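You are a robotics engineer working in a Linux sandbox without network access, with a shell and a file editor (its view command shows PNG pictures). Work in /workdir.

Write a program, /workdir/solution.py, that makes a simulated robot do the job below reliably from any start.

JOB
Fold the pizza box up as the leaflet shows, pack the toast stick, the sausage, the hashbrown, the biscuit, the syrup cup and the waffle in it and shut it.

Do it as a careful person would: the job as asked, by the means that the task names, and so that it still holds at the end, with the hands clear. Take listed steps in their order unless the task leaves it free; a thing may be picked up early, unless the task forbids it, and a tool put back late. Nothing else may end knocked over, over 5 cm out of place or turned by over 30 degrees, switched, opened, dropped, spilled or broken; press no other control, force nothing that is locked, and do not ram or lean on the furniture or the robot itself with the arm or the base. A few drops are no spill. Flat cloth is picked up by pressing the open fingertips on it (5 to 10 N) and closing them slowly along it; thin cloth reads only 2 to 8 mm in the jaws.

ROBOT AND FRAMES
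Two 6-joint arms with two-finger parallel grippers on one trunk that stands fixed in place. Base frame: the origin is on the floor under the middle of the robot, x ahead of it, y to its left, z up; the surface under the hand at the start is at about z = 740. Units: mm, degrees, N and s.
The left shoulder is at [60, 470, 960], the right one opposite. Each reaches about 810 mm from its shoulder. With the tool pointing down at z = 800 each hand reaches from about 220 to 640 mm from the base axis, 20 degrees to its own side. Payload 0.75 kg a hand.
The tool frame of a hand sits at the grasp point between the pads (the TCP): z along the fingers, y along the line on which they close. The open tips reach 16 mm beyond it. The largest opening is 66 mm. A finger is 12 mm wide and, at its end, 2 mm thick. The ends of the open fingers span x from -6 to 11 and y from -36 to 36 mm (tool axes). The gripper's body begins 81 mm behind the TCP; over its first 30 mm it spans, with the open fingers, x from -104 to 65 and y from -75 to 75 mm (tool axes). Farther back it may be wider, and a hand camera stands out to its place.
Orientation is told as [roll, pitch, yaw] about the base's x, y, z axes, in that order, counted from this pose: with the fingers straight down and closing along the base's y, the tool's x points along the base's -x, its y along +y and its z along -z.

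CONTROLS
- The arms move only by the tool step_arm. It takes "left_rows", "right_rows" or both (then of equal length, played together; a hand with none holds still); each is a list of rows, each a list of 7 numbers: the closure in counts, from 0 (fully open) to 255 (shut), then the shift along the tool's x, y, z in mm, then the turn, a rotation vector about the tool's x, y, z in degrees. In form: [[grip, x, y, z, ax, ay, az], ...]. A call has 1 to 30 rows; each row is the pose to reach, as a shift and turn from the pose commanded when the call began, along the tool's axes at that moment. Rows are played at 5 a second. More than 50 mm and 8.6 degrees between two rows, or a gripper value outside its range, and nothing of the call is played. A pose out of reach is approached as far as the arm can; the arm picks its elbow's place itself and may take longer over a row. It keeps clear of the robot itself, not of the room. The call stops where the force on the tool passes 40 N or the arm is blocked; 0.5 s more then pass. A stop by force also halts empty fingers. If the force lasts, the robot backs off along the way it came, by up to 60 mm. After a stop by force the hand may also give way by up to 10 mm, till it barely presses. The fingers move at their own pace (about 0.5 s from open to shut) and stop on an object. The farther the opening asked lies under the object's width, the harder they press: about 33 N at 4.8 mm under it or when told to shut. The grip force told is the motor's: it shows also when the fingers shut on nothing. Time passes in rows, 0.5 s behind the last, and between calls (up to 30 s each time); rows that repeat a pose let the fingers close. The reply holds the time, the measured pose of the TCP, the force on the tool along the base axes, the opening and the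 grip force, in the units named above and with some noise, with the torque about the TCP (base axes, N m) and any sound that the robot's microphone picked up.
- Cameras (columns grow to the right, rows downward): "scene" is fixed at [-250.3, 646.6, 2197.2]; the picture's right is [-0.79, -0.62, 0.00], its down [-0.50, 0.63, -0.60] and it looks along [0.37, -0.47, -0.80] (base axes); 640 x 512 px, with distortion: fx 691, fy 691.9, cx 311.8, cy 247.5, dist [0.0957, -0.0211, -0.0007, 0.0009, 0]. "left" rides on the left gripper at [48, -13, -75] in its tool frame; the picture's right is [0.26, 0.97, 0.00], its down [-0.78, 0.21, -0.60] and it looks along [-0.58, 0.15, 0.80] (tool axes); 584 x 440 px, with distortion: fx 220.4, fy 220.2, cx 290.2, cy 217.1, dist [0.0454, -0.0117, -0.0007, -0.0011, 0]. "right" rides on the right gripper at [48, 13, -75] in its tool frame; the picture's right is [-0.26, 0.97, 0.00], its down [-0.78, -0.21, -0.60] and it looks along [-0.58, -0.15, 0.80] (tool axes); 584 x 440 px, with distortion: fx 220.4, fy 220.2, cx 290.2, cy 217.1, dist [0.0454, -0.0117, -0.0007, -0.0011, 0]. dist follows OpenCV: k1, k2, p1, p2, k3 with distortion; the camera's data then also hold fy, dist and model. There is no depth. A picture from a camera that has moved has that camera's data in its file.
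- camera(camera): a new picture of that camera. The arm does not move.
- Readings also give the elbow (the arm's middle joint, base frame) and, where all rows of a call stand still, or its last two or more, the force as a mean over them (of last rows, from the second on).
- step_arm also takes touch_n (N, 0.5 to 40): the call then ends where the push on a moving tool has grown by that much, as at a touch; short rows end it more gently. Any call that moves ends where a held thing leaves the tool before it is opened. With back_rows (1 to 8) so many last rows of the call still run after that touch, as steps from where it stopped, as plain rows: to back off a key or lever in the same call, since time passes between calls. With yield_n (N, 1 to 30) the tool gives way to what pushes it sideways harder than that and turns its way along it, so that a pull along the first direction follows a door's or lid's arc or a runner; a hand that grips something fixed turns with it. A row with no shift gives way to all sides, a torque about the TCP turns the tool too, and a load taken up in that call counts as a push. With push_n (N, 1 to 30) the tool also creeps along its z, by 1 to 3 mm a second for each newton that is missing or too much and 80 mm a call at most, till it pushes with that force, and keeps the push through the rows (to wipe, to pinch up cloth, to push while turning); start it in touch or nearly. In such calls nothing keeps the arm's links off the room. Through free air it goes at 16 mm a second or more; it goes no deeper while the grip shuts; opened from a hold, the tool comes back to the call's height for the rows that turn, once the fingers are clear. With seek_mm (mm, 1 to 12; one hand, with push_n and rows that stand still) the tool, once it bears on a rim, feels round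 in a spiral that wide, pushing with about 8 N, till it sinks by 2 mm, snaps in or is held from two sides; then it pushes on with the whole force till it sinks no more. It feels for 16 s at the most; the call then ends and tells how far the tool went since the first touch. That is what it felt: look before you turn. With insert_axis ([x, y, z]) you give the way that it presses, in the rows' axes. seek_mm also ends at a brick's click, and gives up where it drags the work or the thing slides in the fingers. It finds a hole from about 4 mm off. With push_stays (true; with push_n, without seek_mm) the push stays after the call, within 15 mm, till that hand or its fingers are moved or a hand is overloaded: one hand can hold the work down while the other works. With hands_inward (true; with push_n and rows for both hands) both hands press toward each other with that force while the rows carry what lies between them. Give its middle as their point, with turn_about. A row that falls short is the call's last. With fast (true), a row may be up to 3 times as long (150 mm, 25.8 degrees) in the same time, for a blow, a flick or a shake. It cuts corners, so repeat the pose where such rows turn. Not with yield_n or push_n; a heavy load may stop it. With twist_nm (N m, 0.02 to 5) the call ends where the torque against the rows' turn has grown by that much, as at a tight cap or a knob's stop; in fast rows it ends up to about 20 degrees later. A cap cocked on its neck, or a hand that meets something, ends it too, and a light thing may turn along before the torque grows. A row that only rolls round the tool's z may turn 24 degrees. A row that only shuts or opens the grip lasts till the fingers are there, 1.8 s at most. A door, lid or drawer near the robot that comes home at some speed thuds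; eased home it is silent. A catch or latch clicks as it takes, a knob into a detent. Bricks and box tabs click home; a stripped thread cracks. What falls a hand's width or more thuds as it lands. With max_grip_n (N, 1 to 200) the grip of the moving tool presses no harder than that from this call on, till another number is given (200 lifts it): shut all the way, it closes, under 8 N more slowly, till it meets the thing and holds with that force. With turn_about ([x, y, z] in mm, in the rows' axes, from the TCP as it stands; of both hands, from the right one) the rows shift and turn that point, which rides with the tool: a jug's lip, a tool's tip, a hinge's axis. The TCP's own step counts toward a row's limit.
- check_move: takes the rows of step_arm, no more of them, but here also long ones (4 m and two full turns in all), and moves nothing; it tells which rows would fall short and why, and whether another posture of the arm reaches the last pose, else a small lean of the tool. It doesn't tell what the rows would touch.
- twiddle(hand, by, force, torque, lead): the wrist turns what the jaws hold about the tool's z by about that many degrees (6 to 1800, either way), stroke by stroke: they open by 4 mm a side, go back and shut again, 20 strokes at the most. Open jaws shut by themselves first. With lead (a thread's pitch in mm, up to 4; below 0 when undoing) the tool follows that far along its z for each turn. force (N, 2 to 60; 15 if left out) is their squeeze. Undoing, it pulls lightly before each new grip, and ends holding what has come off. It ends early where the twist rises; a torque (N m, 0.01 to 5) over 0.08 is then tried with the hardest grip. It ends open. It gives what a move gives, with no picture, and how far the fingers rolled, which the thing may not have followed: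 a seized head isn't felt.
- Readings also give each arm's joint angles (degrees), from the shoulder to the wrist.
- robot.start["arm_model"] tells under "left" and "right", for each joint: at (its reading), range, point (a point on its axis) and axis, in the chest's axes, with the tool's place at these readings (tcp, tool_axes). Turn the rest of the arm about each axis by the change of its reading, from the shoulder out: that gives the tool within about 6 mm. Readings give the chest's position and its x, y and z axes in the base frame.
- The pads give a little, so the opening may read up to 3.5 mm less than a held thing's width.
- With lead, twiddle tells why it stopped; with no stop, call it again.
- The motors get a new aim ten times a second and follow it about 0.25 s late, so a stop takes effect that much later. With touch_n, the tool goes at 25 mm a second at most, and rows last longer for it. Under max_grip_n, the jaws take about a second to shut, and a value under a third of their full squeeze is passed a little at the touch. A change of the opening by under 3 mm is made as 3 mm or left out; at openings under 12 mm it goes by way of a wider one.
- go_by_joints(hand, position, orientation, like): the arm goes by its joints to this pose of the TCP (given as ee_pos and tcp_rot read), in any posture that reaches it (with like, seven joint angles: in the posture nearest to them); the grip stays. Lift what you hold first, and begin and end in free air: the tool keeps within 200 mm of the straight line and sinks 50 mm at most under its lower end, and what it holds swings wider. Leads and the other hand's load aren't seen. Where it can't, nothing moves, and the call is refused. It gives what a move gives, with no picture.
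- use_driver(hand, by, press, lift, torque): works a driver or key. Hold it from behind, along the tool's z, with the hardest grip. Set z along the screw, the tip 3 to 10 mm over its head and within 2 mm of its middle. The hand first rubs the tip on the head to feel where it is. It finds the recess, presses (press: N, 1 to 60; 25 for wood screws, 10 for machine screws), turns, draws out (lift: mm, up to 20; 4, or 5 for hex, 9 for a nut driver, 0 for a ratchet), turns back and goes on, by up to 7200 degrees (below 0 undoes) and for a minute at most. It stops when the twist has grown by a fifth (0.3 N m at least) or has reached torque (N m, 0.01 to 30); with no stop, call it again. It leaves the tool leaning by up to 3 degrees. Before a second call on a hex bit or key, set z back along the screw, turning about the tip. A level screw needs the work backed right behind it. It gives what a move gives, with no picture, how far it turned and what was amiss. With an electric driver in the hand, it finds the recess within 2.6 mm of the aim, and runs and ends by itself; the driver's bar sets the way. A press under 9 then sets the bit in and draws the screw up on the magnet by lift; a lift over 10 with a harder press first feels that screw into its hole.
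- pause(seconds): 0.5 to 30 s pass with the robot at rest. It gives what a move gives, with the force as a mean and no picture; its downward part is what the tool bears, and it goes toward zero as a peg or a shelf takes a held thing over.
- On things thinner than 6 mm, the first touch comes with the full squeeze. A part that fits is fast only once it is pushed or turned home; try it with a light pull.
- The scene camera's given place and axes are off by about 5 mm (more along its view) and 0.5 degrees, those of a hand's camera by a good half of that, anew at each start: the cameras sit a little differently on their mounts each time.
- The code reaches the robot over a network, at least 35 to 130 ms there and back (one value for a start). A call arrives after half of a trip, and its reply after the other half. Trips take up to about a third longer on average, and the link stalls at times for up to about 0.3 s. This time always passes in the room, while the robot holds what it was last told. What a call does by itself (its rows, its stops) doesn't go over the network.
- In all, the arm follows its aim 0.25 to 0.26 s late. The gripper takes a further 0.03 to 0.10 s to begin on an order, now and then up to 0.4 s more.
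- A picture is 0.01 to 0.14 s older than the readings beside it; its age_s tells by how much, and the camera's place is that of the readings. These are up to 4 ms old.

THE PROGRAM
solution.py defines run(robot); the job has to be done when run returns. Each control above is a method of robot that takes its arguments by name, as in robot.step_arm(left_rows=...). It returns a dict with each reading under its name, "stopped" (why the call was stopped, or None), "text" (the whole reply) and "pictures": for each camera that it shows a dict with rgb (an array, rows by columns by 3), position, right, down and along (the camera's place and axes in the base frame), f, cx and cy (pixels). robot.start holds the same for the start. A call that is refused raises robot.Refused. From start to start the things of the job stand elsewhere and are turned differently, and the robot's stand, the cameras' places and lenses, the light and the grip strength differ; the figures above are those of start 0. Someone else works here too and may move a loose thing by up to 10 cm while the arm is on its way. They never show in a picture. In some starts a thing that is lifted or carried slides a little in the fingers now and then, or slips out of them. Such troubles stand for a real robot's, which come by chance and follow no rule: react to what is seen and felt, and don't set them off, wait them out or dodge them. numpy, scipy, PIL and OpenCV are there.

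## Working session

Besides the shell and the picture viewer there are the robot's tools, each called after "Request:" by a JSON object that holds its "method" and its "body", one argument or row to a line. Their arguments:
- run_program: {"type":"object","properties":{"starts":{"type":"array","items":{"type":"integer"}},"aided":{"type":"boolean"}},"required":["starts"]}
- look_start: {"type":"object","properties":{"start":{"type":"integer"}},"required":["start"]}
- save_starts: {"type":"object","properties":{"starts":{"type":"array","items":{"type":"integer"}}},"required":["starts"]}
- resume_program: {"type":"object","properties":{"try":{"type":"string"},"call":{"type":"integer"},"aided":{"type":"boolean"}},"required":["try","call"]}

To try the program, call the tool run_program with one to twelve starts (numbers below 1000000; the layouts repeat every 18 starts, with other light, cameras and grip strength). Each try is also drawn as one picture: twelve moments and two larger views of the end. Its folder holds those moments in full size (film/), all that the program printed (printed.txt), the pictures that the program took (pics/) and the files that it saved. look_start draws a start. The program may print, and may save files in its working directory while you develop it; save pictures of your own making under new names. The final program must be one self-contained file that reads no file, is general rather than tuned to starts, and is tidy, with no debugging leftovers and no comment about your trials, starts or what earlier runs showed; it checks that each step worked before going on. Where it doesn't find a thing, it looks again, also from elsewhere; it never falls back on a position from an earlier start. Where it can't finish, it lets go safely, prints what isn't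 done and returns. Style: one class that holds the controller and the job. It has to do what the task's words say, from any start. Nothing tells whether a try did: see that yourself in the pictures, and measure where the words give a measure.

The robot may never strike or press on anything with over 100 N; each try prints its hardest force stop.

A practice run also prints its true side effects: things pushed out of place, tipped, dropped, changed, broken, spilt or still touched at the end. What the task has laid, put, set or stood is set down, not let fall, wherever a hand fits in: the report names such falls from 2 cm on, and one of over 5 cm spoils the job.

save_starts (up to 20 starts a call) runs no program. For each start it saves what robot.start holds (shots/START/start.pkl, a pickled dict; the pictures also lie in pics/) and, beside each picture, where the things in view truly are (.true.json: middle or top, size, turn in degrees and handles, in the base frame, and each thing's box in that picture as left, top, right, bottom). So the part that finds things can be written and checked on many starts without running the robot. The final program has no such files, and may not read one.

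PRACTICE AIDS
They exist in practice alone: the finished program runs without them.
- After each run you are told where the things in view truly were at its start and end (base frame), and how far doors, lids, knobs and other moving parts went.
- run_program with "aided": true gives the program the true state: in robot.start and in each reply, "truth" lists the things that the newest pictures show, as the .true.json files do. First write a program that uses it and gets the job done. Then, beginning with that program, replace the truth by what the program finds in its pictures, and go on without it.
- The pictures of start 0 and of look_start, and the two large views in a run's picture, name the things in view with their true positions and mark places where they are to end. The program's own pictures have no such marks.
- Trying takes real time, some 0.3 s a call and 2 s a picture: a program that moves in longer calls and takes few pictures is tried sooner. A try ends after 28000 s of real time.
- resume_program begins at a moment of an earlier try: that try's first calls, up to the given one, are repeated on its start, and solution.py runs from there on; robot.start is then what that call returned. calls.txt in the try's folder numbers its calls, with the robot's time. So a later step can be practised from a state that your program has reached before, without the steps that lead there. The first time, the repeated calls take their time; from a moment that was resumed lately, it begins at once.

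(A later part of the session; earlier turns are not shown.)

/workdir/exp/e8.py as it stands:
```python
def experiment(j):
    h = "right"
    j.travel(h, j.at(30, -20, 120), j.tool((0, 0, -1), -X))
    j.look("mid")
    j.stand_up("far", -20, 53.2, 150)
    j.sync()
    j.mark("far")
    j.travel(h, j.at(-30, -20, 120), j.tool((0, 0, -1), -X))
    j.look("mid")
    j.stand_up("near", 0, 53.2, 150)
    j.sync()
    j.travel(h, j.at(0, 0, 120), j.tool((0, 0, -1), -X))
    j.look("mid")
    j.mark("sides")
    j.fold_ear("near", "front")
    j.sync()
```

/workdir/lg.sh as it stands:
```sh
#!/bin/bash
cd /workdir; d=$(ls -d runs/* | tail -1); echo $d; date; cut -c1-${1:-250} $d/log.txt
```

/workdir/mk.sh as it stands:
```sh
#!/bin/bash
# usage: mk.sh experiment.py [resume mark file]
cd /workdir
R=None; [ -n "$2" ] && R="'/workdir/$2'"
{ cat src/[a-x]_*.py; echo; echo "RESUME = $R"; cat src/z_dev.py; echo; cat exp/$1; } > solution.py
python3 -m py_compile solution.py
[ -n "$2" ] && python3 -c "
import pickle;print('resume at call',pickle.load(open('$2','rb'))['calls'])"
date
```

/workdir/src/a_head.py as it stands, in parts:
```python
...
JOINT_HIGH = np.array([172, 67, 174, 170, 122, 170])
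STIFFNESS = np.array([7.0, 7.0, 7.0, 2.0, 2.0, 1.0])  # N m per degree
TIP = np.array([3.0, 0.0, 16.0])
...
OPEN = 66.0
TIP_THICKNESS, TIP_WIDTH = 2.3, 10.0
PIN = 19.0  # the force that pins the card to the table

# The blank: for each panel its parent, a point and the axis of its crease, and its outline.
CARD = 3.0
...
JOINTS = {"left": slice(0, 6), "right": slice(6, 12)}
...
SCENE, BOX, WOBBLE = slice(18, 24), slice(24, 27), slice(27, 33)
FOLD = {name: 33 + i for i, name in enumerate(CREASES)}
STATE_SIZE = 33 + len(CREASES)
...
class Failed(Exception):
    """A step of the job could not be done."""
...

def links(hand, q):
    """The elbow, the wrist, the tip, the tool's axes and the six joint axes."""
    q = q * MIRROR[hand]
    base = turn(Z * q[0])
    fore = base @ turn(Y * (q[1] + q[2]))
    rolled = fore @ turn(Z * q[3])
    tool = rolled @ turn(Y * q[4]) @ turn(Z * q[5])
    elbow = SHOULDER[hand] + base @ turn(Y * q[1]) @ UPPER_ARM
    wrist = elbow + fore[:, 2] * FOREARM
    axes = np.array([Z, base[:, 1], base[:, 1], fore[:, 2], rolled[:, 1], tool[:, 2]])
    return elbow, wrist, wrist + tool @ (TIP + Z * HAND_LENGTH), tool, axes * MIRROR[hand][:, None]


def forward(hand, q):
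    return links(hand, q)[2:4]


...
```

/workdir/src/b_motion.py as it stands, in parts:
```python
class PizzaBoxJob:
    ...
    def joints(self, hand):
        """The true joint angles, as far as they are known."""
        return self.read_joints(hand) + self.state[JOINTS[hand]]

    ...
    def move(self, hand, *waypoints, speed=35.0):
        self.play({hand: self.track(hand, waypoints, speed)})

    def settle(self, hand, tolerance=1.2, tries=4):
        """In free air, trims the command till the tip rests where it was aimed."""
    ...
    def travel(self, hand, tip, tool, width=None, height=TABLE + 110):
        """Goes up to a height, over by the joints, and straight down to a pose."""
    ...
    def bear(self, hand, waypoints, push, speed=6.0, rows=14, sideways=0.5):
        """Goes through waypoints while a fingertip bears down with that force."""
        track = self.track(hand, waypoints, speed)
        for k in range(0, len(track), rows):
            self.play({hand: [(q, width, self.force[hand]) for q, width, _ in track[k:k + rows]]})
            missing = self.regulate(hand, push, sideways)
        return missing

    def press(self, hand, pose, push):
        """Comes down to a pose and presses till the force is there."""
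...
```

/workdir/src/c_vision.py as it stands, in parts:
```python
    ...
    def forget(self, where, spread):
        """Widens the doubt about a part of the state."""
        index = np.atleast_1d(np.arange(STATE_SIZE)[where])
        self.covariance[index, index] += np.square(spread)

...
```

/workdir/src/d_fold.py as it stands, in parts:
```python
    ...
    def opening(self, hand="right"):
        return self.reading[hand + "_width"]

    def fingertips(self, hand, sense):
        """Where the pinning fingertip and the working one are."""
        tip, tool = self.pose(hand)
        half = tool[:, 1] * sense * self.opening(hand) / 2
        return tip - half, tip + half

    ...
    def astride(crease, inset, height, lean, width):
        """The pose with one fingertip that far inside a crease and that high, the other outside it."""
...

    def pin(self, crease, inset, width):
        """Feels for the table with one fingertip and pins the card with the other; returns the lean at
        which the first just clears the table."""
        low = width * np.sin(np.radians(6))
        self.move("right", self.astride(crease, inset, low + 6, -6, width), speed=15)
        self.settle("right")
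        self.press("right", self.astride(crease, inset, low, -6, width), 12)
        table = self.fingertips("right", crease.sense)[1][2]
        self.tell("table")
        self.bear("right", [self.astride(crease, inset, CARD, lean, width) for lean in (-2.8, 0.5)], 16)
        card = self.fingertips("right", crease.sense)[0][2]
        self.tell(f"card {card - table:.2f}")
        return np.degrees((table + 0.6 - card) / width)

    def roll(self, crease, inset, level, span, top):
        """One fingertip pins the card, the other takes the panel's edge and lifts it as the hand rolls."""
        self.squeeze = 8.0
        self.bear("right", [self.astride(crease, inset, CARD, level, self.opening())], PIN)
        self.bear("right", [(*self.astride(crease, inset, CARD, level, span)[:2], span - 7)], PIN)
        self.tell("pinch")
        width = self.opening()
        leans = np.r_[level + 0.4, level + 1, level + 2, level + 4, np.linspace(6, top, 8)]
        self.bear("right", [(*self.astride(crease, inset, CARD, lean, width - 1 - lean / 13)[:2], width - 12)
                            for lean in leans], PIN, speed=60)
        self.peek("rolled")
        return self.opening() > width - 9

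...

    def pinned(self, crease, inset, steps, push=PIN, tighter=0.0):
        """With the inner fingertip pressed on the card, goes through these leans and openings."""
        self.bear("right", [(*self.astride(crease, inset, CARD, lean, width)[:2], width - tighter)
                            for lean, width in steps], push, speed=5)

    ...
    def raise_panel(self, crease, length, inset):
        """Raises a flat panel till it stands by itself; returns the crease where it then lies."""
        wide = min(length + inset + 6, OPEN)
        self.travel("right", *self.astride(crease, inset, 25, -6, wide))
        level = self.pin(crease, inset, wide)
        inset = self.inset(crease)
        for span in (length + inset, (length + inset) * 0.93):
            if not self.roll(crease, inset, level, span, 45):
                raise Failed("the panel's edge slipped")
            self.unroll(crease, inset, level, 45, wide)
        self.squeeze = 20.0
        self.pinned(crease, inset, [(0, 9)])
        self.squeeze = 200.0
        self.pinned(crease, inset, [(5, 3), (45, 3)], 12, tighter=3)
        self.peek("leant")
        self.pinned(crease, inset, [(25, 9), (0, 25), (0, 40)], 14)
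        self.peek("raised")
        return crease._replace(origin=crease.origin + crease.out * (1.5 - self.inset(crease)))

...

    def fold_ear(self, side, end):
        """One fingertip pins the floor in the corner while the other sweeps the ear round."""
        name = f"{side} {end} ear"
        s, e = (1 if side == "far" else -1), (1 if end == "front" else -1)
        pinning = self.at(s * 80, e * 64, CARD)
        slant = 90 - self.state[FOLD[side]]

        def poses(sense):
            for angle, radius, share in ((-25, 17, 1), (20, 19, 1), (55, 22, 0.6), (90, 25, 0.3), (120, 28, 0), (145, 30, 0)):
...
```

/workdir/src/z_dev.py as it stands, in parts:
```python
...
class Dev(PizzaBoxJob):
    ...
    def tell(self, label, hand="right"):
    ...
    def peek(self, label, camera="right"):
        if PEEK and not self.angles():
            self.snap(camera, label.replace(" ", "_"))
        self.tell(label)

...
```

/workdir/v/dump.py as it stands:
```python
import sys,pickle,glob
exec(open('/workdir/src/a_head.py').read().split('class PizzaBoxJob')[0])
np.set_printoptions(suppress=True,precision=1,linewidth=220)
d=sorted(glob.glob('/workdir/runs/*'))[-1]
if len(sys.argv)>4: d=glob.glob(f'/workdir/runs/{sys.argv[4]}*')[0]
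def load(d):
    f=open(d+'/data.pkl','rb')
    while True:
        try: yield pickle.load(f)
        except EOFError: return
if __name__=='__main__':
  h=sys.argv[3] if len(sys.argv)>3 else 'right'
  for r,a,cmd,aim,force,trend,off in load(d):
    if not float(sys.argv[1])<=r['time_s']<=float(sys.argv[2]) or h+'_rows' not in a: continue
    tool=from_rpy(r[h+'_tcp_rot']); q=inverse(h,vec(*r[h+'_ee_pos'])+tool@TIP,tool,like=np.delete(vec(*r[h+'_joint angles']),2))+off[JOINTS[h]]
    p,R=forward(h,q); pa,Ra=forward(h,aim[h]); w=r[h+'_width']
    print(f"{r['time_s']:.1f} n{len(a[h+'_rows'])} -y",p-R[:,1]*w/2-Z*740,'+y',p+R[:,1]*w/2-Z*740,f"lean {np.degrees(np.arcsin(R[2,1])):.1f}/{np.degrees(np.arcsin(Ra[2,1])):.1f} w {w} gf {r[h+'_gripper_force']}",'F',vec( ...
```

Request:
{"method": "resume_program", "body": {
  "try": "007_start5",
  "call": 21,
  "aided": true
}}

```text
start 5: the program ran to its end; ended at 46 s after 12 calls; force stops 0; side effects: go box is still touched; picture: runs/022_start5/film.png
truly, at the start (base frame, mm): pizza box middle [422.0, -227.0, 741.0], turned -172.0 degrees; toast stick middle [284.0, 95.0, 762.0], turned -84.0 degrees; pizza box inside top [422.0, -229.0, 743.0], turned -172.0 degrees; sausage middle [343.0, 110.0, 762.0], turned -89.0 degrees; hashbrown middle [420.0, 151.0, 760.0], turned 2.0 degrees; biscuit middle [427.0, 61.0, 764.0], turned -86.0 degrees; syrup cup middle [514.0, 158.0, 763.0], turned -86.0 degrees; waffle middle [513.0, 68.0, 760.0], turned -83.0 degrees; pizza box left side middle [544.0, -211.0, 741.0], turned to 0.0 degrees (shut 90.0, open 0.0); pizza box back wall middle [438.0, -354.0, 741.0], turned to -0.0 degrees (shut 90.0, open 0.0); pizza box right side middle [299.0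, -243.0, 741.0], turned to 0.0 degrees (shut 90.0, open 0.0); pizza box front wall middle [405.0, -100.0, 741.0], turned to -0.0 degrees (shut 90.0, open 0.0); pizza box left back ear middle [560.0, -337.0, 741.0], turned to 0.0 degrees (shut 90.0, open 0.0); pizza box wall top middle [401.0, -70.0, 741.0], turned to -0.0 degrees (shut 90.0, open 0.0); pizza box left front ear middle [527.0, -85.0, 741.0], turned to -0.0 degrees (shut 90.0, open 0.0); pizza box right back ear middle [316.0, -370.0, 741.0], turned to 0.0 degrees (shut 90.0, open 0.0)
truly, at the end (base frame, mm): pizza box middle [421.0, -227.0, 741.0], turned -173.0 degrees; toast stick middle [284.0, 95.0, 762.0], turned -84.0 degrees; sausage middle [343.0, 110.0, 762.0], turned -89.0 degrees; hashbrown middle [420.0, 151.0, 760.0], turned 2.0 degrees; biscuit middle [427.0, 61.0, 764.0], turned -86.0 degrees; syrup cup middle [514.0, 158.0, 763.0], turned -86.0 degrees; waffle middle [513.0, 68.0, 760.0], turned -83.0 degrees; pizza box left side middle [543.0, -212.0, 747.0], turned to 11.1 degrees (shut 90.0, open 0.0); pizza box left back ear middle [559.0, -338.0, 747.0], turned to 0.1 degrees (shut 90.0, open 0.0); pizza box left front ear middle [527.0, -85.0, 747.0], turned to 0.0 degrees (shut 90.0, open 0.0); pizza box back wall middle [437.0, -355.0, 742.0], turned to 0.1 degrees (shut 90.0, open 0.0); pizza box front wall middle [405.0, -100.0, 742.0], turned to 0.0 degrees (shut 90.0, open 0.0); pizza box wall top middle [401.0, -71.0, 742.0], turned to -0.0 degrees (shut 90.0, open 0.0); pizza box right side middle [299.0, -243.0, 742.0], turned to 0.0 degrees (shut 90.0, open 0.0); pizza box inner wall middle [397.0, -41.0, 742.0], turned to -0.0 degrees (shut 90.0, open 0.0); pizza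 box left lid wing middle [565.0, -466.0, 742.0], turned to 0.0 degrees (shut 90.0, open 0.0)
truly, parts that move: pizza box left side turns from 90 (shut) to 0 (open) degrees: 0 at the start, 0 to 11.1 on the way, 11.1 at the end; pizza box back wall turns from 90 (shut) to 0 (open) degrees: -0 at the start, -0 to 0.1 on the way, 0.1 at the end; pizza box right side turns from 90 (shut) to 0 (open) degrees: 0 at the start, 0 to 0 on the way, 0 at the end; pizza box front wall turns from 90 (shut) to 0 (open) degrees: -0 at the start, -0 to -0 on the way, 0 at the end; pizza box left back ear turns from 90 (shut) to 0 (open) degrees: 0 at the start, 0 to 0.1 on the way, 0.1 at the end; pizza box wall top turns from 90 (shut) to 0 (open) degrees: -0 at the start, -0 to -0 on the way, -0 at the end; pizza box left front ear turns from 90 (shut) to 0 (open) degrees: -0 at the start, -0 to -0 on the way, 0 at the end; pizza box right back ear turns from 90 (shut) to 0 (open) degrees: 0 at the start, 0 to 0 on the way, 0 at the end
Traceback (most recent call last):
  File "solution.py", line 900, in run
    experiment(job)
    ~~~~~~~~~~^^^^^
  File "solution.py", line 910, in experiment
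    j.stand_up("far", -20, 53.2, 150)
    ~~~~~~~~~~^^^^^^^^^^^^^^^^^^^^^^^
  File "solution.py", line 740, in stand_up
    crease = self.raise_panel(self.crease(name, along), length, inset)
  File "solution.py", line 713, in raise_panel
    raise Failed("the panel's edge slipped")
<run_path>.Failed: the panel's edge slipped
```

```bash
cd /workdir && ./lg.sh 170;  python3 v/dump.py 30 50
```

```text
runs/022_start5
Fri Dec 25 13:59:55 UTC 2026
[23 30s] look mid 131 [ 421.6 -230.1    7.3] [ 422. -227.    8.] [ 0.1  0.2  0.5 -0.  -0.   0. ] {}
[29 38s] table tip [123.3 -20.5   2.8] err [ 1.  -0.5 -0.7] w 65.3 gf 0.1 F [ 2.2  1.2 13.5] box (422, -227, 741, 8, 0) 
[30 40s] card 3.06 tip [122.7 -20.1   2.6] err [ 0.2 -0.1 -0.7] w 65.8 gf 0.0 F [ 3.   1.3 10.5] box (422, -227, 741, 8, 0) 
[32 42s] pinch tip [119.7 -20.5   1. ] err [-0.  -0.5 -0.9] w 60.2 gf 6.9 F [-0.5 -0.7 14.9] box (422, -227, 741, 7, 0) 
[33 46s] rolled tip [106.6 -19.4  20.4] err [-2.9  0.6 -3.9] w 49.0 gf 0.1 F [-7.8 -3.1 19.6] box (421, -227, 741, 7, 0) far=11
[33 46s] Traceback (most recent call last):
  File "solution.py", line 900, in run
    experiment(job)
    ~~~~~~~~~~^^^^^
  File "solution.py", line 910, in experiment
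    j.stand_up("far", -20, 53.2, 150)
    ~~~~~~~~~~^^^^^^^^^^^^^^^^^^^^^^^
  File "solution.py", line 740, in stand_up
    crease = self.raise_panel(self.crease(name, along), length, inset)
  File "solution.py", line 713, in raise_panel
    raise Failed("the panel's edge slipped")
<run_path>.Failed: the panel's edge slipped

[33 46s] MARK end call 33
32.2 n8 -y [ 578.1 -232.4   19.2] +y [ 513.  -240.6   26.1] lean 6.0/6.0 w 66.0 gf 0.1 F [ 4.2  1.8 -0.5] ff [0. 0. 0.] tr [ 0  1  1  1 -1 -1] q4 75
33.5 n3 -y [ 577.7 -232.8    7.1] +y [ 512.6 -240.9   14. ] lean 6.0/6.0 w 66.0 gf 0.1 F [2.  1.6 0.6] ff [0. 0. 0.] tr [ 0  1  1  0 -1 -1] q4 74
34.6 n3 -y [ 577.7 -232.1    5.9] +y [ 512.6 -240.3   13. ] lean 6.2/6.0 w 66.0 gf 0.1 F [-2.5 -1.5  0.4] ff [0. 0. 0.] tr [ 1  1 -1  0  1  0] q4 74
35.9 n3 -y [ 578.5 -230.9    6.9] +y [ 513.4 -239.1   13.8] lean 6.1/6.0 w 66.0 gf 0.0 F [1.6 0.4 0.4] ff [0. 0. 0.] tr [ 1  1 -1  0  0  0] q4 74
37.1 n3 -y [ 578.6 -230.8   -0.4] +y [ 513.7 -238.8    6.7] lean 6.1/6.0 w 65.8 gf 0.1 F [-4.1 -3.5  5. ] ff [  0.   0. -12.] tr [ 0  1  0  0 -1 -1] q4 74
38.3 n3 -y [ 578.8 -230.8   -0.6] +y [ 514.3 -238.7    6.2] lean 5.9/6.0 w 65.3 gf 0.1 F [ 2.   1.5 13.5] ff [ -0.8  -0.5 -17.6] tr [0 0 0 0 0 0] q4 73
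39.7 n4 -y [ 578.5 -230.3    2.8] +y [ 513.2 -238.6    2.5] lean -0.3/-0.5 w 65.8 gf 0.0 F [ 2.8  1.7 10.5] ff [ -0.8  -0.5 -16.4] tr [ 1 -1  1 -1 -1  1] q4 62
40.9 n3 -y [ 578.4 -230.7   -0.1] +y [ 513.2 -238.9    2.4] lean 2.2/2.1 w 65.8 gf 0.0 F [ 4.5  1.9 14.9] ff [ -0.6  -0.5 -20.8] tr [-1  1 -1  1  1 -1] q4 66
42.2 n3 -y [ 572.8 -231.5   -0.2] +y [ 513.1 -238.9    2.1] lean 2.1/2.1 w 60.2 gf 6.9 F [-0.4 -0.8 14.9] ff [  0.4  -0.5 -24.1] tr [ 1 -1  1  0 -1  1] q4 66
45.7 n14 -y [ 547.3 -233.4   37.5] +y [ 512.4 -238.2    3.4] lean -44.1/-45.0 w 49.0 gf 0.1 F [-7.3 -4.1 19.6] ff [  0.4  -0.5 -27.4] tr [ 1  1  1 -1  1  1] q4 20
```

```bash
cd /workdir && python3 - <<'EOF'
s=open('src/d_fold.py').read()
a=s.index('    def roll('); b=s.index('    def pinned(')
s=s[:a]+'''    def roll(self, crease, inset, level, length, angle, top):
        """One fingertip pins the card, the other takes the edge of the panel, which stands at that angle,
        and lifts it as the hand rolls to the top lean and back. Returns the angle reached, 0 after a slip."""
        def span(lean):
            return length * np.cos(np.radians(angle) + inset / length * np.sin(np.radians(lean))) + inset * np.cos(np.radians(lean))

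        wide = self.width["right"]
        self.squeeze = 9.0
        self.bear("right", [(*self.astride(crease, inset, CARD, level, span(0))[:2], span(0) - 7)], PIN)
        self.tell("pinch")
        pinched = self.opening()
        leans = np.linspace(3, top, int(top / 6) + 1)
        self.bear("right", [(*self.astride(crease, inset, CARD, lean, pinched + span(lean) - span(0))[:2], pinched - 14)
                            for lean in np.r_[level + 1, level + 2.5, leans]], PIN, speed=60)
        held = self.reading["right_gripper_force"] > 3
        reached = top + np.degrees(np.arccos(min(1, (self.opening() - inset * np.cos(np.radians(top))) / length)))
        self.peek(f"rolled {reached:.0f}")
        self.bear("right", [self.astride(crease, inset, CARD, lean, wide) for lean in np.r_[leans[::-1], level]],
                  PIN, speed=60)
        self.tell("back")
        return max(reached, top + 5) * held

'''+s[b:]
a=s.index('        for span in (length + inset'); b=s.index('        self.squeeze = 20.0\n        self.pinned')
s=s[:a]+'''        self.bear("right", [self.astride(crease, inset, CARD, level, wide)], PIN)
        angle = 0.0
        for _ in range(5):
            reached = self.roll(crease, inset, level, length, angle, 45 if angle else 24)
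            angle = max(angle, 0.56 * (reached - 13.4))
            if reached > 64:
                break
        else:
            raise Failed("the panel's edge slipped")
'''+s[b:]
open('src/d_fold.py','w').write(s)
s=open('src/a_head.py').read()
s=s.replace("[7.0, 7.0, 7.0, 2.0, 2.0, 1.0]","[5.5, 5.5, 5.5, 2.5, 2.5, 1.0]")
open('src/a_head.py','w').write(s)
EOF
./mk.sh e8.py runs/007_start5/mark_above.pkl
```

```text
resume at call 21
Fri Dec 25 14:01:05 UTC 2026
```

Request:
{"method": "resume_program", "body": {
  "try": "007_start5",
  "call": 21,
  "aided": true
}}

```text
start 5: the program ran to its end; ended at 61 s after 20 calls; force stops 1, the hardest at 53 N; side effects: go box left side is still touched; picture: runs/023_start5/film.png
truly, at the start (base frame, mm): pizza box middle [422.0, -227.0, 741.0], turned -172.0 degrees; toast stick middle [284.0, 95.0, 762.0], turned -84.0 degrees; pizza box inside top [422.0, -229.0, 743.0], turned -172.0 degrees; sausage middle [343.0, 110.0, 762.0], turned -89.0 degrees; hashbrown middle [420.0, 151.0, 760.0], turned 2.0 degrees; biscuit middle [427.0, 61.0, 764.0], turned -86.0 degrees; syrup cup middle [514.0, 158.0, 763.0], turned -86.0 degrees; waffle middle [513.0, 68.0, 760.0], turned -83.0 degrees; pizza box left side middle [544.0, -211.0, 741.0], turned to 0.0 degrees (shut 90.0, open 0.0); pizza box back wall middle [438.0, -354.0, 741.0], turned to -0.0 degrees (shut 90.0, open 0.0); pizza box right side middle [299.0, -243.0, 741.0], turned to 0.0 degrees (shut 90.0, open 0.0); pizza box front wall middle [405.0, -100.0, 741.0], turned to -0.0 degrees (shut 90.0, open 0.0); pizza box left back ear middle [560.0, -337.0, 741.0], turned to 0.0 degrees (shut 90.0, open 0.0); pizza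 box wall top middle [401.0, -70.0, 741.0], turned to -0.0 degrees (shut 90.0, open 0.0); pizza box left front ear middle [527.0, -85.0, 741.0], turned to -0.0 degrees (shut 90.0, open 0.0); pizza box right back ear middle [316.0, -370.0, 741.0], turned to 0.0 degrees (shut 90.0, open 0.0)
truly, at the end (base frame, mm): pizza box middle [397.0, -236.0, 741.0], turned -173.0 degrees; toast stick middle [284.0, 95.0, 762.0], turned -84.0 degrees; pizza box inside top [397.0, -238.0, 743.0], turned -173.0 degrees; sausage middle [343.0, 110.0, 762.0], turned -89.0 degrees; hashbrown middle [420.0, 151.0, 760.0], turned 2.0 degrees; biscuit middle [427.0, 61.0, 764.0], turned -86.0 degrees; syrup cup middle [514.0, 158.0, 763.0], turned -86.0 degrees; waffle middle [513.0, 68.0, 760.0], turned -83.0 degrees; pizza box left side middle [511.0, -222.0, 761.0], turned to 46.4 degrees (shut 90.0, open 0.0); pizza box left back ear middle [527.0, -348.0, 761.0], turned to 0.0 degrees (shut 90.0, open 0.0); pizza box left front ear middle [494.0, -95.0, 761.0], turned to -0.0 degrees (shut 90.0, open 0.0); pizza box back wall middle [413.0, -363.0, 741.0], turned to 0.0 degrees (shut 90.0, open 0.0); pizza box front wall middle [380.0, -109.0, 742.0], turned to 0.5 degrees (shut 90.0, open 0.0); pizza box wall top middle [377.0, -79.0, 742.0], turned to -0.1 degrees (shut 90.0, open 0.0); pizza box inner wall middle [373.0, -50.0, 742.0], turned to -0.0 degrees (shut 90.0, open 0.0); pizza box right side middle [274.0, -252.0, 742.0], turned to 0.1 degrees (shut 90.0, open 0.0)
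truly, parts that move: pizza box left side turns from 90 (shut) to 0 (open) degrees: 0 at the start, 0 to 56.9 on the way, 46.4 at the end; pizza box back wall turns from 90 (shut) to 0 (open) degrees: -0 at the start, -0 to 0.1 on the way, 0 at the end; pizza box right side turns from 90 (shut) to 0 (open) degrees: 0 at the start, 0 to 0.1 on the way, 0.1 at the end; pizza box front wall turns from 90 (shut) to 0 (open) degrees: -0 at the start, -0 to 0.7 on the way, 0.5 at the end; pizza box left back ear turns from 90 (shut) to 0 (open) degrees: 0 at the start, 0 to 0 on the way, 0 at the end; pizza box wall top turns from 90 (shut) to 0 (open) degrees: -0 at the start, -0.1 to -0 on the way, -0.1 at the end; pizza box left front ear turns from 90 (shut) to 0 (open) degrees: -0 at the start, -0 to -0 on the way, -0 at the end; pizza box right back ear turns from 90 (shut) to 0 (open) degrees: 0 at the start, 0 to 0 on the way, 0 at the end
({hand: [(q, width, self.force[hand]) for q, width, _ in track[k:k + rows]]})
    ~~~~~~~~~^^^^^^^^^^^^^^^^^^^^^^^^^^^^^^^^^^^^^^^^^^^^^^^^^^^^^^^^^^^^^^^^^^^^^^^^^^^^^
  File "solution.py", line 308, in play
    rows = batch[self.send(batch):] + rows
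                 ~~~~~~~~~^^^^^^^
  File "solution.py", line 329, in send
    raise Failed("the arm stopped short: " + (stop or "out of reach"))
<run_path>.Failed: the arm stopped short: stopped in row 6 (right hand): the force on the tool passed its limit at 53 N (the readings are from after the stop); the commanded pose is now the measured one
```

```bash
cd /workdir && ./lg.sh 170
```

```text
runs/023_start5
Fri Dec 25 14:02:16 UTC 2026
[23 30s] look mid 132 [ 421.6 -230.1    7.3] [ 422. -227.    8.] [ 0.1  0.2  0.5 -0.  -0.   0. ] {}
[30 39s] table tip [121.7 -19.9   3. ] err [-0.6  0.1 -0.5] w 65.3 gf 0.0 F [-4.2 -0.2 10.3] box (422, -227, 741, 8, 0) 
[31 41s] card 2.67 tip [121.3 -20.    2.3] err [-1.2  0.  -1. ] w 66.0 gf 0.0 F [ 0.5  0.1 12.6] box (422, -227, 741, 8, 0) 
[33 43s] pinch tip [119.1 -20.1   1. ] err [ 0.1 -0.1 -1.1] w 61.5 gf 7.0 F [ 3.3  0.3 16.7] box (422, -227, 741, 7, 0) 
[34 46s] rolled 35 tip [115.6 -19.6  14.8] err [-0.4  0.4 -1.5] w 59.7 gf 8.0 F [ 0.2  0.4 19.6] box (421, -227, 741, 7, 0) far=31
[35 48s] back tip [120.9 -19.5   0.9] err [-0.3  0.5 -1.1] w 65.6 gf 0.6 F [ 3.   0.5 19.6] box (421, -227, 741, 7, 0) far=9
[36 49s] pinch tip [118.2 -19.4   1.3] err [-0.1  0.6 -0.8] w 60.7 gf 7.2 F [ 2.3  1.  16.4] box (421, -227, 741, 7, 0) far=10
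[37 52s] rolled 80 tip [109.7 -19.1  21.3] err [ 1.3  0.9 -3.4] w 49.6 gf 6.1 F [ 5.6  2.  15.5] box (417, -228, 741, 7, 0) far=57
[38 55s] back tip [122.7 -19.7   0.9] err [ 1.5  0.3 -1. ] w 65.6 gf 0.0 F [-0.1  0.7 19.6] box (414, -230, 741, 7, 0) far=28
[40 59s] NOTE ['stops so far: 1, the hardest at 53 N', 'stopped in row 6 (right hand): the force on the tool passed its limit at 53 N (the readings are from after the sto
[41 61s] NOTE ['stops so far: 1, the hardest at 53 N']
[41 61s] Traceback (most recent call last):
  File "solution.py", line 909, in run
    experiment(job)
    ~~~~~~~~~~^^^^^
  File "solution.py", line 919, in experiment
    j.stand_up("far", -20, 53.2, 150)
    ~~~~~~~~~~^^^^^^^^^^^^^^^^^^^^^^^
  File "solution.py", line 749, in stand_up
    crease = self.raise_panel(self.crease(name, along), length, inset)
  File "solution.py", line 727, in raise_panel
    self.pinned(crease, inset, [(5, 3), (45, 3)], 12, tighter=3)
    ~~~~~~~~~~~^^^^^^^^^^^^^^^^^^^^^^^^^^^^^^^^^^^^^^^^^^^^^^^^^
  File "solution.py", line 698, in pinned
    self.bear("right", [(*self.astride(crease, inset, CARD, lean, width)[:2], width - tighter)
    ~~~~~~~~~^^^^^^^^^^^^^^^^^^^^^^^^^^^^^^^^^^^^^^^^^^^^^^^^^^^^^^^^^^^^^^^^^^^^^^^^^^^^^^^^^
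                        for lean, width in steps], push, speed=5)
                        ^^^^^^^^^^^^^^^^^^^^^^^^^^^^^^^^^^^^^^^^^
  File "solution.py", line 416, in bear
    self.play({hand: [(q, width, self.force[hand]) for q, width, _ in track[k:k + rows]]})
    ~~~~~~~~~^^^^^^^^^^^^^^^^^^^^^^^^^^^^^^^^^^^^^^^^^^^^^^^^^^^^^^^^^^^^^^^^^^^^^^^^^^^^^
  File "solution.py", line 308, in play
    rows = batch[self.send(batch):] + rows
                 ~~~~~~~~~^^^^^^^
  File "solution.py", line 329, in send
    raise Failed("the arm stopped short: " + (stop or "out of reach"))
<run_path>.Failed: the arm stopped short: stopped in row 6 (right hand): the force on the tool passed its limit at 53 N (the readings are from after the stop); the comman

[41 61s] MARK end call 41
```

```bash
cd /workdir && python3 v/dump.py 48 62
```

```text
49.0 n3 -y [ 571.4 -230.2    0.3] +y [ 511.3 -238.3    2.2] lean 1.8/1.8 w 60.7 gf 7.2 F [ 2.2  1.3 16.4] ff [ -0.2   0.  -22.2] tr [ 1 -1  1  0 -1  1] q4 65
52.4 n12 -y [ 550.3 -232.7   38.7] +y [ 515.4 -237.4    3.9] lean -44.7/-45.0 w 49.6 gf 6.1 F [ 5.3  2.7 15.5] ff [ -0.2   0.  -24.3] tr [ 1  1  1 -1  1  1] q4 20
55.3 n11 -y [ 578.4 -229.8   -0.1] +y [ 513.3 -238.2    2. ] lean 1.9/1.8 w 65.6 gf 0.0 F [-0.2  0.7 19.6] ff [  1.2   0.1 -27.1] tr [-1  1 -1  1  1 -1] q4 66
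57.5 n8 -y [ 540.9 -238.6    5.5] +y [ 502.6 -243.2    4.8] lean -1.1/0.0 w 38.6 gf 19.7 F [ 3.2  0.  19.6] ff [  1.2   0.1 -26.6] tr [ 1 -1  1 -1 -1  1] q4 56
59.2 n9 -y [ 537.3 -237.8   27.7] +y [ 496.6 -243.2    5.3] lean -28.6/-45.0 w 46.8 gf 0.9 F [-3.3 -0.4  1.5] ff [  1.5   0.1 -26.2] tr [ 1  1  1 -1  1  1] q4 19
```

```bash
cd /workdir && python3 - <<'EOF'
s=open('src/d_fold.py').read()
a=s.index('    def pin(self'); b=s.index('    def fold_ear(')
s=s[:a]+'''    def touched(self, hand, height):
        """Corrects the hand's joints by a touch at which the tip was reckoned that much too high."""
        q = self.joints(hand)
        slope = np.zeros(STATE_SIZE)
        slope[JOINTS[hand]] = [(forward(hand, q + d)[0] - forward(hand, q)[0])[2] / 0.01 for d in np.eye(6) * 0.01]
        self.forget(JOINTS[hand], [0, 0.1, 0.1, 0, 0, 0])
        gain = self.covariance @ slope / (slope @ self.covariance @ slope + 0.3 ** 2)
        self.state -= gain * height
        self.covariance -= np.outer(gain, slope @ self.covariance)

    def pin(self, crease, inset):
        """Feels for the table with one fingertip and pins the card with the other; returns the lean at
        which the first just clears the table."""
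        low = OPEN * np.sin(np.radians(6))
        self.move("right", self.astride(crease, inset, low + 6, -6, OPEN), speed=15)
        self.settle("right")
        self.press("right", self.astride(crease, inset, low, -6, OPEN), 12)
        table = self.fingertips("right", crease.sense)[1][2]
        self.tell("table")
        self.bear("right", [self.astride(crease, inset, CARD, lean, OPEN) for lean in (-2.6, 0.5)], 16)
        card = self.fingertips("right", crease.sense)[0][2]
        self.tell(f"card {card - table:.2f}")
        level = np.degrees((table + 0.6 - card) / OPEN)
        self.bear("right", [self.astride(crease, inset, CARD, level, OPEN)], PIN)
        return level

    def pinned(self, crease, inset, steps, push=PIN, tighter=0.0):
        """With one fingertip pressed on the card, goes through these leans and openings."""
        self.bear("right", [(*self.astride(crease, inset, CARD, lean, width)[:2], width - tighter)
                            for lean, width in steps], push, speed=7)

    def roll(self, crease, inset, level, length, angle):
        """The outer fingertip takes the edge of the panel, which stands at that angle, and lifts it as
        the hand rolls over the pinning one. Returns the angle reached, or None after a slip."""
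        def bend(lean):
            return angle + lean + np.degrees(np.arcsin(inset / length * np.sin(np.radians(lean))))

        def span(lean):
            return length * np.cos(np.radians(bend(lean) - lean)) + inset * np.cos(np.radians(lean))

        self.squeeze = 7.0
        self.bear("right", [(*self.astride(crease, inset, CARD, level, span(0))[:2], span(0) - 6)], PIN)
        self.tell("pinch")
        slack = self.opening() - span(0)
        self.bear("right", [(*self.astride(crease, inset, CARD, lean, span(lean) + slack)[:2], span(lean) + slack - 6)
                            for lean in np.r_[level + 1, level + 2.5, np.linspace(4, STEEPEST, 7)]], PIN, speed=60)
        self.peek(f"rolled {bend(STEEPEST):.0f} {span(STEEPEST) + slack:.1f}")
        return bend(STEEPEST) if self.reading["right_gripper_force"] > 2 else None

    def step_in(self, crease, inset, lean, length, angle):
        """Lets the panel spring back to that angle, and pins the card as far from its crease as the
        open jaws allow. Returns the crease where it then lies, and the fingertip's distance from it."""
        crease = crease._replace(origin=crease.origin + crease.out * (inset - self.inset(crease)))
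        upright = min(lean, 20)
        self.pinned(crease, inset, [((lean + upright) / 2, (self.opening() + OPEN) / 2), (upright, OPEN)])
        self.tell("let go")
        reach = length * np.cos(np.radians(angle)) + CARD / 2 * np.sin(np.radians(angle))
        new = min(OPEN - reach, length + 2)
        crease = crease._replace(origin=crease.origin - crease.out * 2.5 * (new < length))
        self.move("right", self.astride(crease, inset, 9, upright / 2, OPEN), self.astride(crease, inset, 9, 0, OPEN),
                  self.astride(crease, new, 8, 0, OPEN), speed=10)
        self.press("right", self.astride(crease, new, CARD, 0, OPEN), PIN)
        self.tell(f"stepped {new:.0f}")
        return crease._replace(origin=crease.origin + crease.out * (new - self.inset(crease))), new

    @staticmethod
    def reaching(inset, radius, angle):
        """The lean and opening that put the outer fingertip on a panel at that radius and angle."""
        a = np.radians(angle)
        out = inset + TIP_THICKNESS + radius * np.cos(a) + CARD / 2 * np.sin(a)
        up = radius * np.sin(a) - CARD / 2 * (1 + np.cos(a))
        return np.degrees(np.arctan2(up, out)), np.hypot(out, up) - TIP_THICKNESS

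    def stand_up(self, name, along, length, most):
        """Raises a flat panel in stages and bends it over that far, so that it springs back to about upright."""
        crease = self.crease(name, along)
        self.travel("right", *self.astride(crease, OPEN - length - 5, 25, -6, OPEN))
        level = self.pin(crease, OPEN - length - 5)
        inset, angle = self.inset(crease), 0.0
        for _ in range(4):
            reached = self.roll(crease, inset, level, length, angle)
            angle = max(angle, lasting(reached or 28))
            crease, inset = self.step_in(crease, inset, STEEPEST, length, angle)
            level = 0.0
            if angle > 38:
                break
        else:
            raise Failed("the panel's edge slipped")
        self.squeeze = 12.0
        self.pinned(crease, inset, [(0, inset + 1.5), (30, inset * 0.87 + 1.5)], tighter=2)
        self.peek("leant")
        crease, inset = self.step_in(crease, inset, 30, length, lasting(118))
        self.squeeze = 20.0
        way = [self.reaching(inset, 0.6 * length, a) for a in np.linspace(80, most, 6)]
        self.pinned(crease, inset, way + way[-1:], 24, tighter=2)
        self.peek("swept")
        self.pinned(crease, inset, way[-2:0:-1] + [(0, OPEN)])
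        self.peek("back up")
        self.move("right", self.astride(crease, inset, 10, 0, OPEN), self.astride(crease, 30, 16, 0, OPEN),
                  self.astride(crease, 30, 85, 0, OPEN), speed=15)
        self.state[FOLD[name]] = lasting(most)
        self.forget(FOLD[name], 4)
        self.forget(BOX, [6, 6, 2])

'''+s[b:]
open('src/d_fold.py','w').write(s)
s=open('src/a_head.py').read()
s=s.replace("PIN = 19.0  # the force that pins the card to the table\n","PIN = 22.0  # the force that pins the card to the table\nSTEEPEST = 47.0  # how far the hand leans with a fingertip on the table\n")
s=s.replace('''def links(''','''def lasting(angle):
    """The angle to which a crease springs back once it was bent that far."""
    return 0.56 * (angle - 13.4)


def links(''')
open('src/a_head.py','w').write(s)
EOF
./mk.sh e8.py runs/007_start5/mark_above.pkl
```

```text
resume at call 21
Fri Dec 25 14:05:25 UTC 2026
```

Request:
{"method": "resume_program", "body": {
  "try": "007_start5",
  "call": 21,
  "aided": true
}}

```text
start 5: the program ran to its end; ended at 82 s after 33 calls; force stops 0; side effects: go box is still touched; go box left side is still touched; picture: runs/024_start5/film.png
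truly, at the start (base frame, mm): pizza box middle [422.0, -227.0, 741.0], turned -172.0 degrees; toast stick middle [284.0, 95.0, 762.0], turned -84.0 degrees; pizza box inside top [422.0, -229.0, 743.0], turned -172.0 degrees; sausage middle [343.0, 110.0, 762.0], turned -89.0 degrees; hashbrown middle [420.0, 151.0, 760.0], turned 2.0 degrees; biscuit middle [427.0, 61.0, 764.0], turned -86.0 degrees; syrup cup middle [514.0, 158.0, 763.0], turned -86.0 degrees; waffle middle [513.0, 68.0, 760.0], turned -83.0 degrees; pizza box left side middle [544.0, -211.0, 741.0], turned to 0.0 degrees (shut 90.0, open 0.0); pizza box back wall middle [438.0, -354.0, 741.0], turned to -0.0 degrees (shut 90.0, open 0.0); pizza box right side middle [299.0, -243.0, 741.0], turned to 0.0 degrees (shut 90.0, open 0.0); pizza box front wall middle [405.0, -100.0, 741.0], turned to -0.0 degrees (shut 90.0, open 0.0); pizza box left back ear middle [560.0, -337.0, 741.0], turned to 0.0 degrees (shut 90.0, open 0.0); pizza box wall top middle [401.0, -70.0, 741.0], turned to -0.0 degrees (shut 90.0, open 0.0); pizza box left front ear middle [527.0, -85.0, 741.0], turned to -0.0 degrees (shut 90.0, open 0.0); pizza box right back ear middle [316.0, -370.0, 741.0], turned to 0.0 degrees (shut 90.0, open 0.0)
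truly, at the end (base frame, mm): pizza box middle [412.0, -238.0, 741.0], turned -170.0 degrees; toast stick middle [284.0, 95.0, 762.0], turned -84.0 degrees; pizza box inside top [412.0, -240.0, 743.0], turned -170.0 degrees; sausage middle [343.0, 110.0, 762.0], turned -89.0 degrees; hashbrown middle [420.0, 151.0, 760.0], turned 2.0 degrees; biscuit middle [427.0, 61.0, 764.0], turned -86.0 degrees; syrup cup middle [514.0, 158.0, 763.0], turned -86.0 degrees; waffle middle [513.0, 68.0, 760.0], turned -83.0 degrees; pizza box left side middle [533.0, -216.0, 741.0], turned to -0.1 degrees (shut 90.0, open 0.0); pizza box left back ear middle [555.0, -342.0, 742.0], turned to 0.9 degrees (shut 90.0, open 0.0); pizza box left front ear middle [510.0, -91.0, 742.0], turned to 1.1 degrees (shut 90.0, open 0.0); pizza box back wall middle [434.0, -364.0, 742.0], turned to 0.0 degrees (shut 90.0, open 0.0); pizza box front wall middle [389.0, -112.0, 742.0], turned to 0.1 degrees (shut 90.0, open 0.0); pizza box wall top middle [384.0, -82.0, 742.0], turned to 0.0 degrees (shut 90.0, open 0.0); pizza box inner wall middle [379.0, -53.0, 742.0], turned to 0.0 degrees (shut 90.0, open 0.0); pizza box right side middle [291.0, -260.0, 742.0], turned to 0.2 degrees (shut 90.0, open 0.0)
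truly, parts that move: pizza box left side turns from 90 (shut) to 0 (open) degrees: 0 at the start, -0.1 to 7.1 on the way, -0.1 at the end; pizza box back wall turns from 90 (shut) to 0 (open) degrees: -0 at the start, -0 to 0.1 on the way, 0 at the end; pizza box right side turns from 90 (shut) to 0 (open) degrees: 0 at the start, 0 to 0.2 on the way, 0.2 at the end; pizza box front wall turns from 90 (shut) to 0 (open) degrees: -0 at the start, -0 to 0.2 on the way, 0.1 at the end; pizza box left back ear turns from 90 (shut) to 0 (open) degrees: 0 at the start, 0 to 0.9 on the way, 0.9 at the end; pizza box wall top turns from 90 (shut) to 0 (open) degrees: -0 at the start, -0 to -0 on the way, 0 at the end; pizza box left front ear turns from 90 (shut) to 0 (open) degrees: -0 at the start, -0 to 1.1 on the way, 1.1 at the end; pizza box right back ear turns from 90 (shut) to 0 (open) degrees: 0 at the start, 0 to 0 on the way, 0 at the end
Traceback (most recent call last):
  File "solution.py", line 924, in run
    experiment(job)
    ~~~~~~~~~~^^^^^
  File "solution.py", line 934, in experiment
    j.stand_up("far", -20, 53.2, 150)
    ~~~~~~~~~~^^^^^^^^^^^^^^^^^^^^^^^
  File "solution.py", line 753, in stand_up
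    raise Failed("the panel's edge slipped")
<run_path>.Failed: the panel's edge slipped
```

```bash
cd /workdir && ./lg.sh 170
```

```text
runs/024_start5
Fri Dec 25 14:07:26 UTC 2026
[23 30s] look mid 131 [ 421.6 -230.1    7.3] [ 422. -227.    8.] [ 0.1  0.2  0.5 -0.  -0.   0. ] {}
[30 39s] table tip [121.  -20.    2.9] err [-0.5 -0.  -0.6] w 64.9 gf 0.0 F [-3.   0.3 13. ] box (422, -227, 741, 8, 0) 
[31 41s] card 2.84 tip [120.4 -20.1   2.4] err [-1.3 -0.1 -0.9] w 66.0 gf 0.0 F [-2.9 -0.6 11.2] box (422, -227, 741, 8, 0) 
[33 43s] pinch tip [119.2 -20.3   1.1] err [ 0.7 -0.3 -0.9] w 62.6 gf 4.2 F [ 0.8 -0.3 15.2] box (422, -227, 741, 7, 0) 
[34 46s] rolled 54 59.3 tip [104.6 -19.5  21.5] err [-3.   0.5 -4.8] w 52.0 gf 0.2 F [-1.3  1.2 20.8] box (422, -227, 741, 8, 0) far=7
[35 48s] let go tip [116.4 -18.   13.6] err [-1.2  2.  -1.5] w 63.9 gf 0.1 F [ 3.3  1.3 21.8] box (421, -228, 741, 8, 0) far=7
[38 52s] stepped 13 tip [112.2 -22.9   2.1] err [-0.9 -2.9 -0.9] w 66.0 gf 0.6 F [-0.5 -0.7 23.9] box (417, -231, 741, 8, 0) 
[39 54s] pinch tip [110.2 -22.7   2.2] err [-1.9 -2.7 -0.8] w 62.7 gf 7.1 F [-3.1 -2.1 19.9] box (417, -231, 741, 8, 0) 
[40 57s] rolled 66 56.3 tip [ 95.7 -21.5  19.7] err [-2.7 -1.5 -5.5] w 47.4 gf 0.0 F [-5.  -1.1 20.8] box (419, -232, 741, 9, 0) far=6
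[41 59s] let go tip [109.6 -20.5  13.5] err [-0.8 -0.5 -1.5] w 63.8 gf 0.0 F [ 3.9  1.4 20.4] box (419, -232, 741, 9, 0) far=6
[43 62s] stepped 13 tip [109.9 -21.1   1.9] err [ 0.1 -1.1 -1.1] w 66.0 gf 0.1 F [ 1.1  1.  19.2] box (417, -233, 741, 9, 0) 
[44 63s] pinch tip [110.  -21.1   2. ] err [ 0.2 -1.1 -1. ] w 65.6 gf 7.1 F [ 0.9  0.8 19.6] box (417, -233, 741, 9, 0) 
[45 66s] rolled 66 59.2 tip [ 94.8 -20.3  22.3] err [-2.3 -0.3 -4.1] w 53.7 gf 0.0 F [-3.3  0.4 20.9] box (418, -234, 741, 10, 0) far=5
[46 68s] let go tip [106.9 -18.8  13.6] err [-0.4  1.2 -1.4] w 63.6 gf 0.0 F [ 4.8  2.  21.9] box (417, -234, 741, 10, 0) far=5
[49 72s] stepped 13 tip [106.2 -20.3   2.1] err [-0.6 -0.3 -0.9] w 66.0 gf 0.4 F [ 1.5  0.9 22.1] box (415, -236, 741, 10, 0) FFE=1
[50 74s] pinch tip [105.3 -20.4   2.1] err [-0.8 -0.4 -0.9] w 64.3 gf 6.3 F [-1.7  0.  22. ] box (415, -236, 741, 10, 0) FFE=1
[51 77s] rolled 66 57.9 tip [ 89.3 -18.3  21.7] err [-3.7  1.7 -4.2] w 51.9 gf 0.1 F [ 0.1  1.4 17.6] box (415, -236, 741, 10, 0) far=5 FFE=1
[52 79s] let go tip [101.7 -17.8  13.8] err [-0.6  2.2 -1.3] w 63.2 gf 0.0 F [ 5.8  2.4 20.7] box (415, -236, 741, 10, 0) far=5 FFE=1
[54 82s] stepped 13 tip [101.1 -21.1   2.3] err [-0.7 -1.1 -0.7] w 66.0 gf 0.1 F [-3.1 -0.8 19.4] box (412, -238, 741, 10, 0) FBE=1 FFE=1
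[54 82s] Traceback (most recent call last):
  File "solution.py", line 924, in run
    experiment(job)
    ~~~~~~~~~~^^^^^
  File "solution.py", line 934, in experiment
    j.stand_up("far", -20, 53.2, 150)
    ~~~~~~~~~~^^^^^^^^^^^^^^^^^^^^^^^
  File "solution.py", line 753, in stand_up
    raise Failed("the panel's edge slipped")
<run_path>.Failed: the panel's edge slipped

[54 82s] MARK end call 54
```

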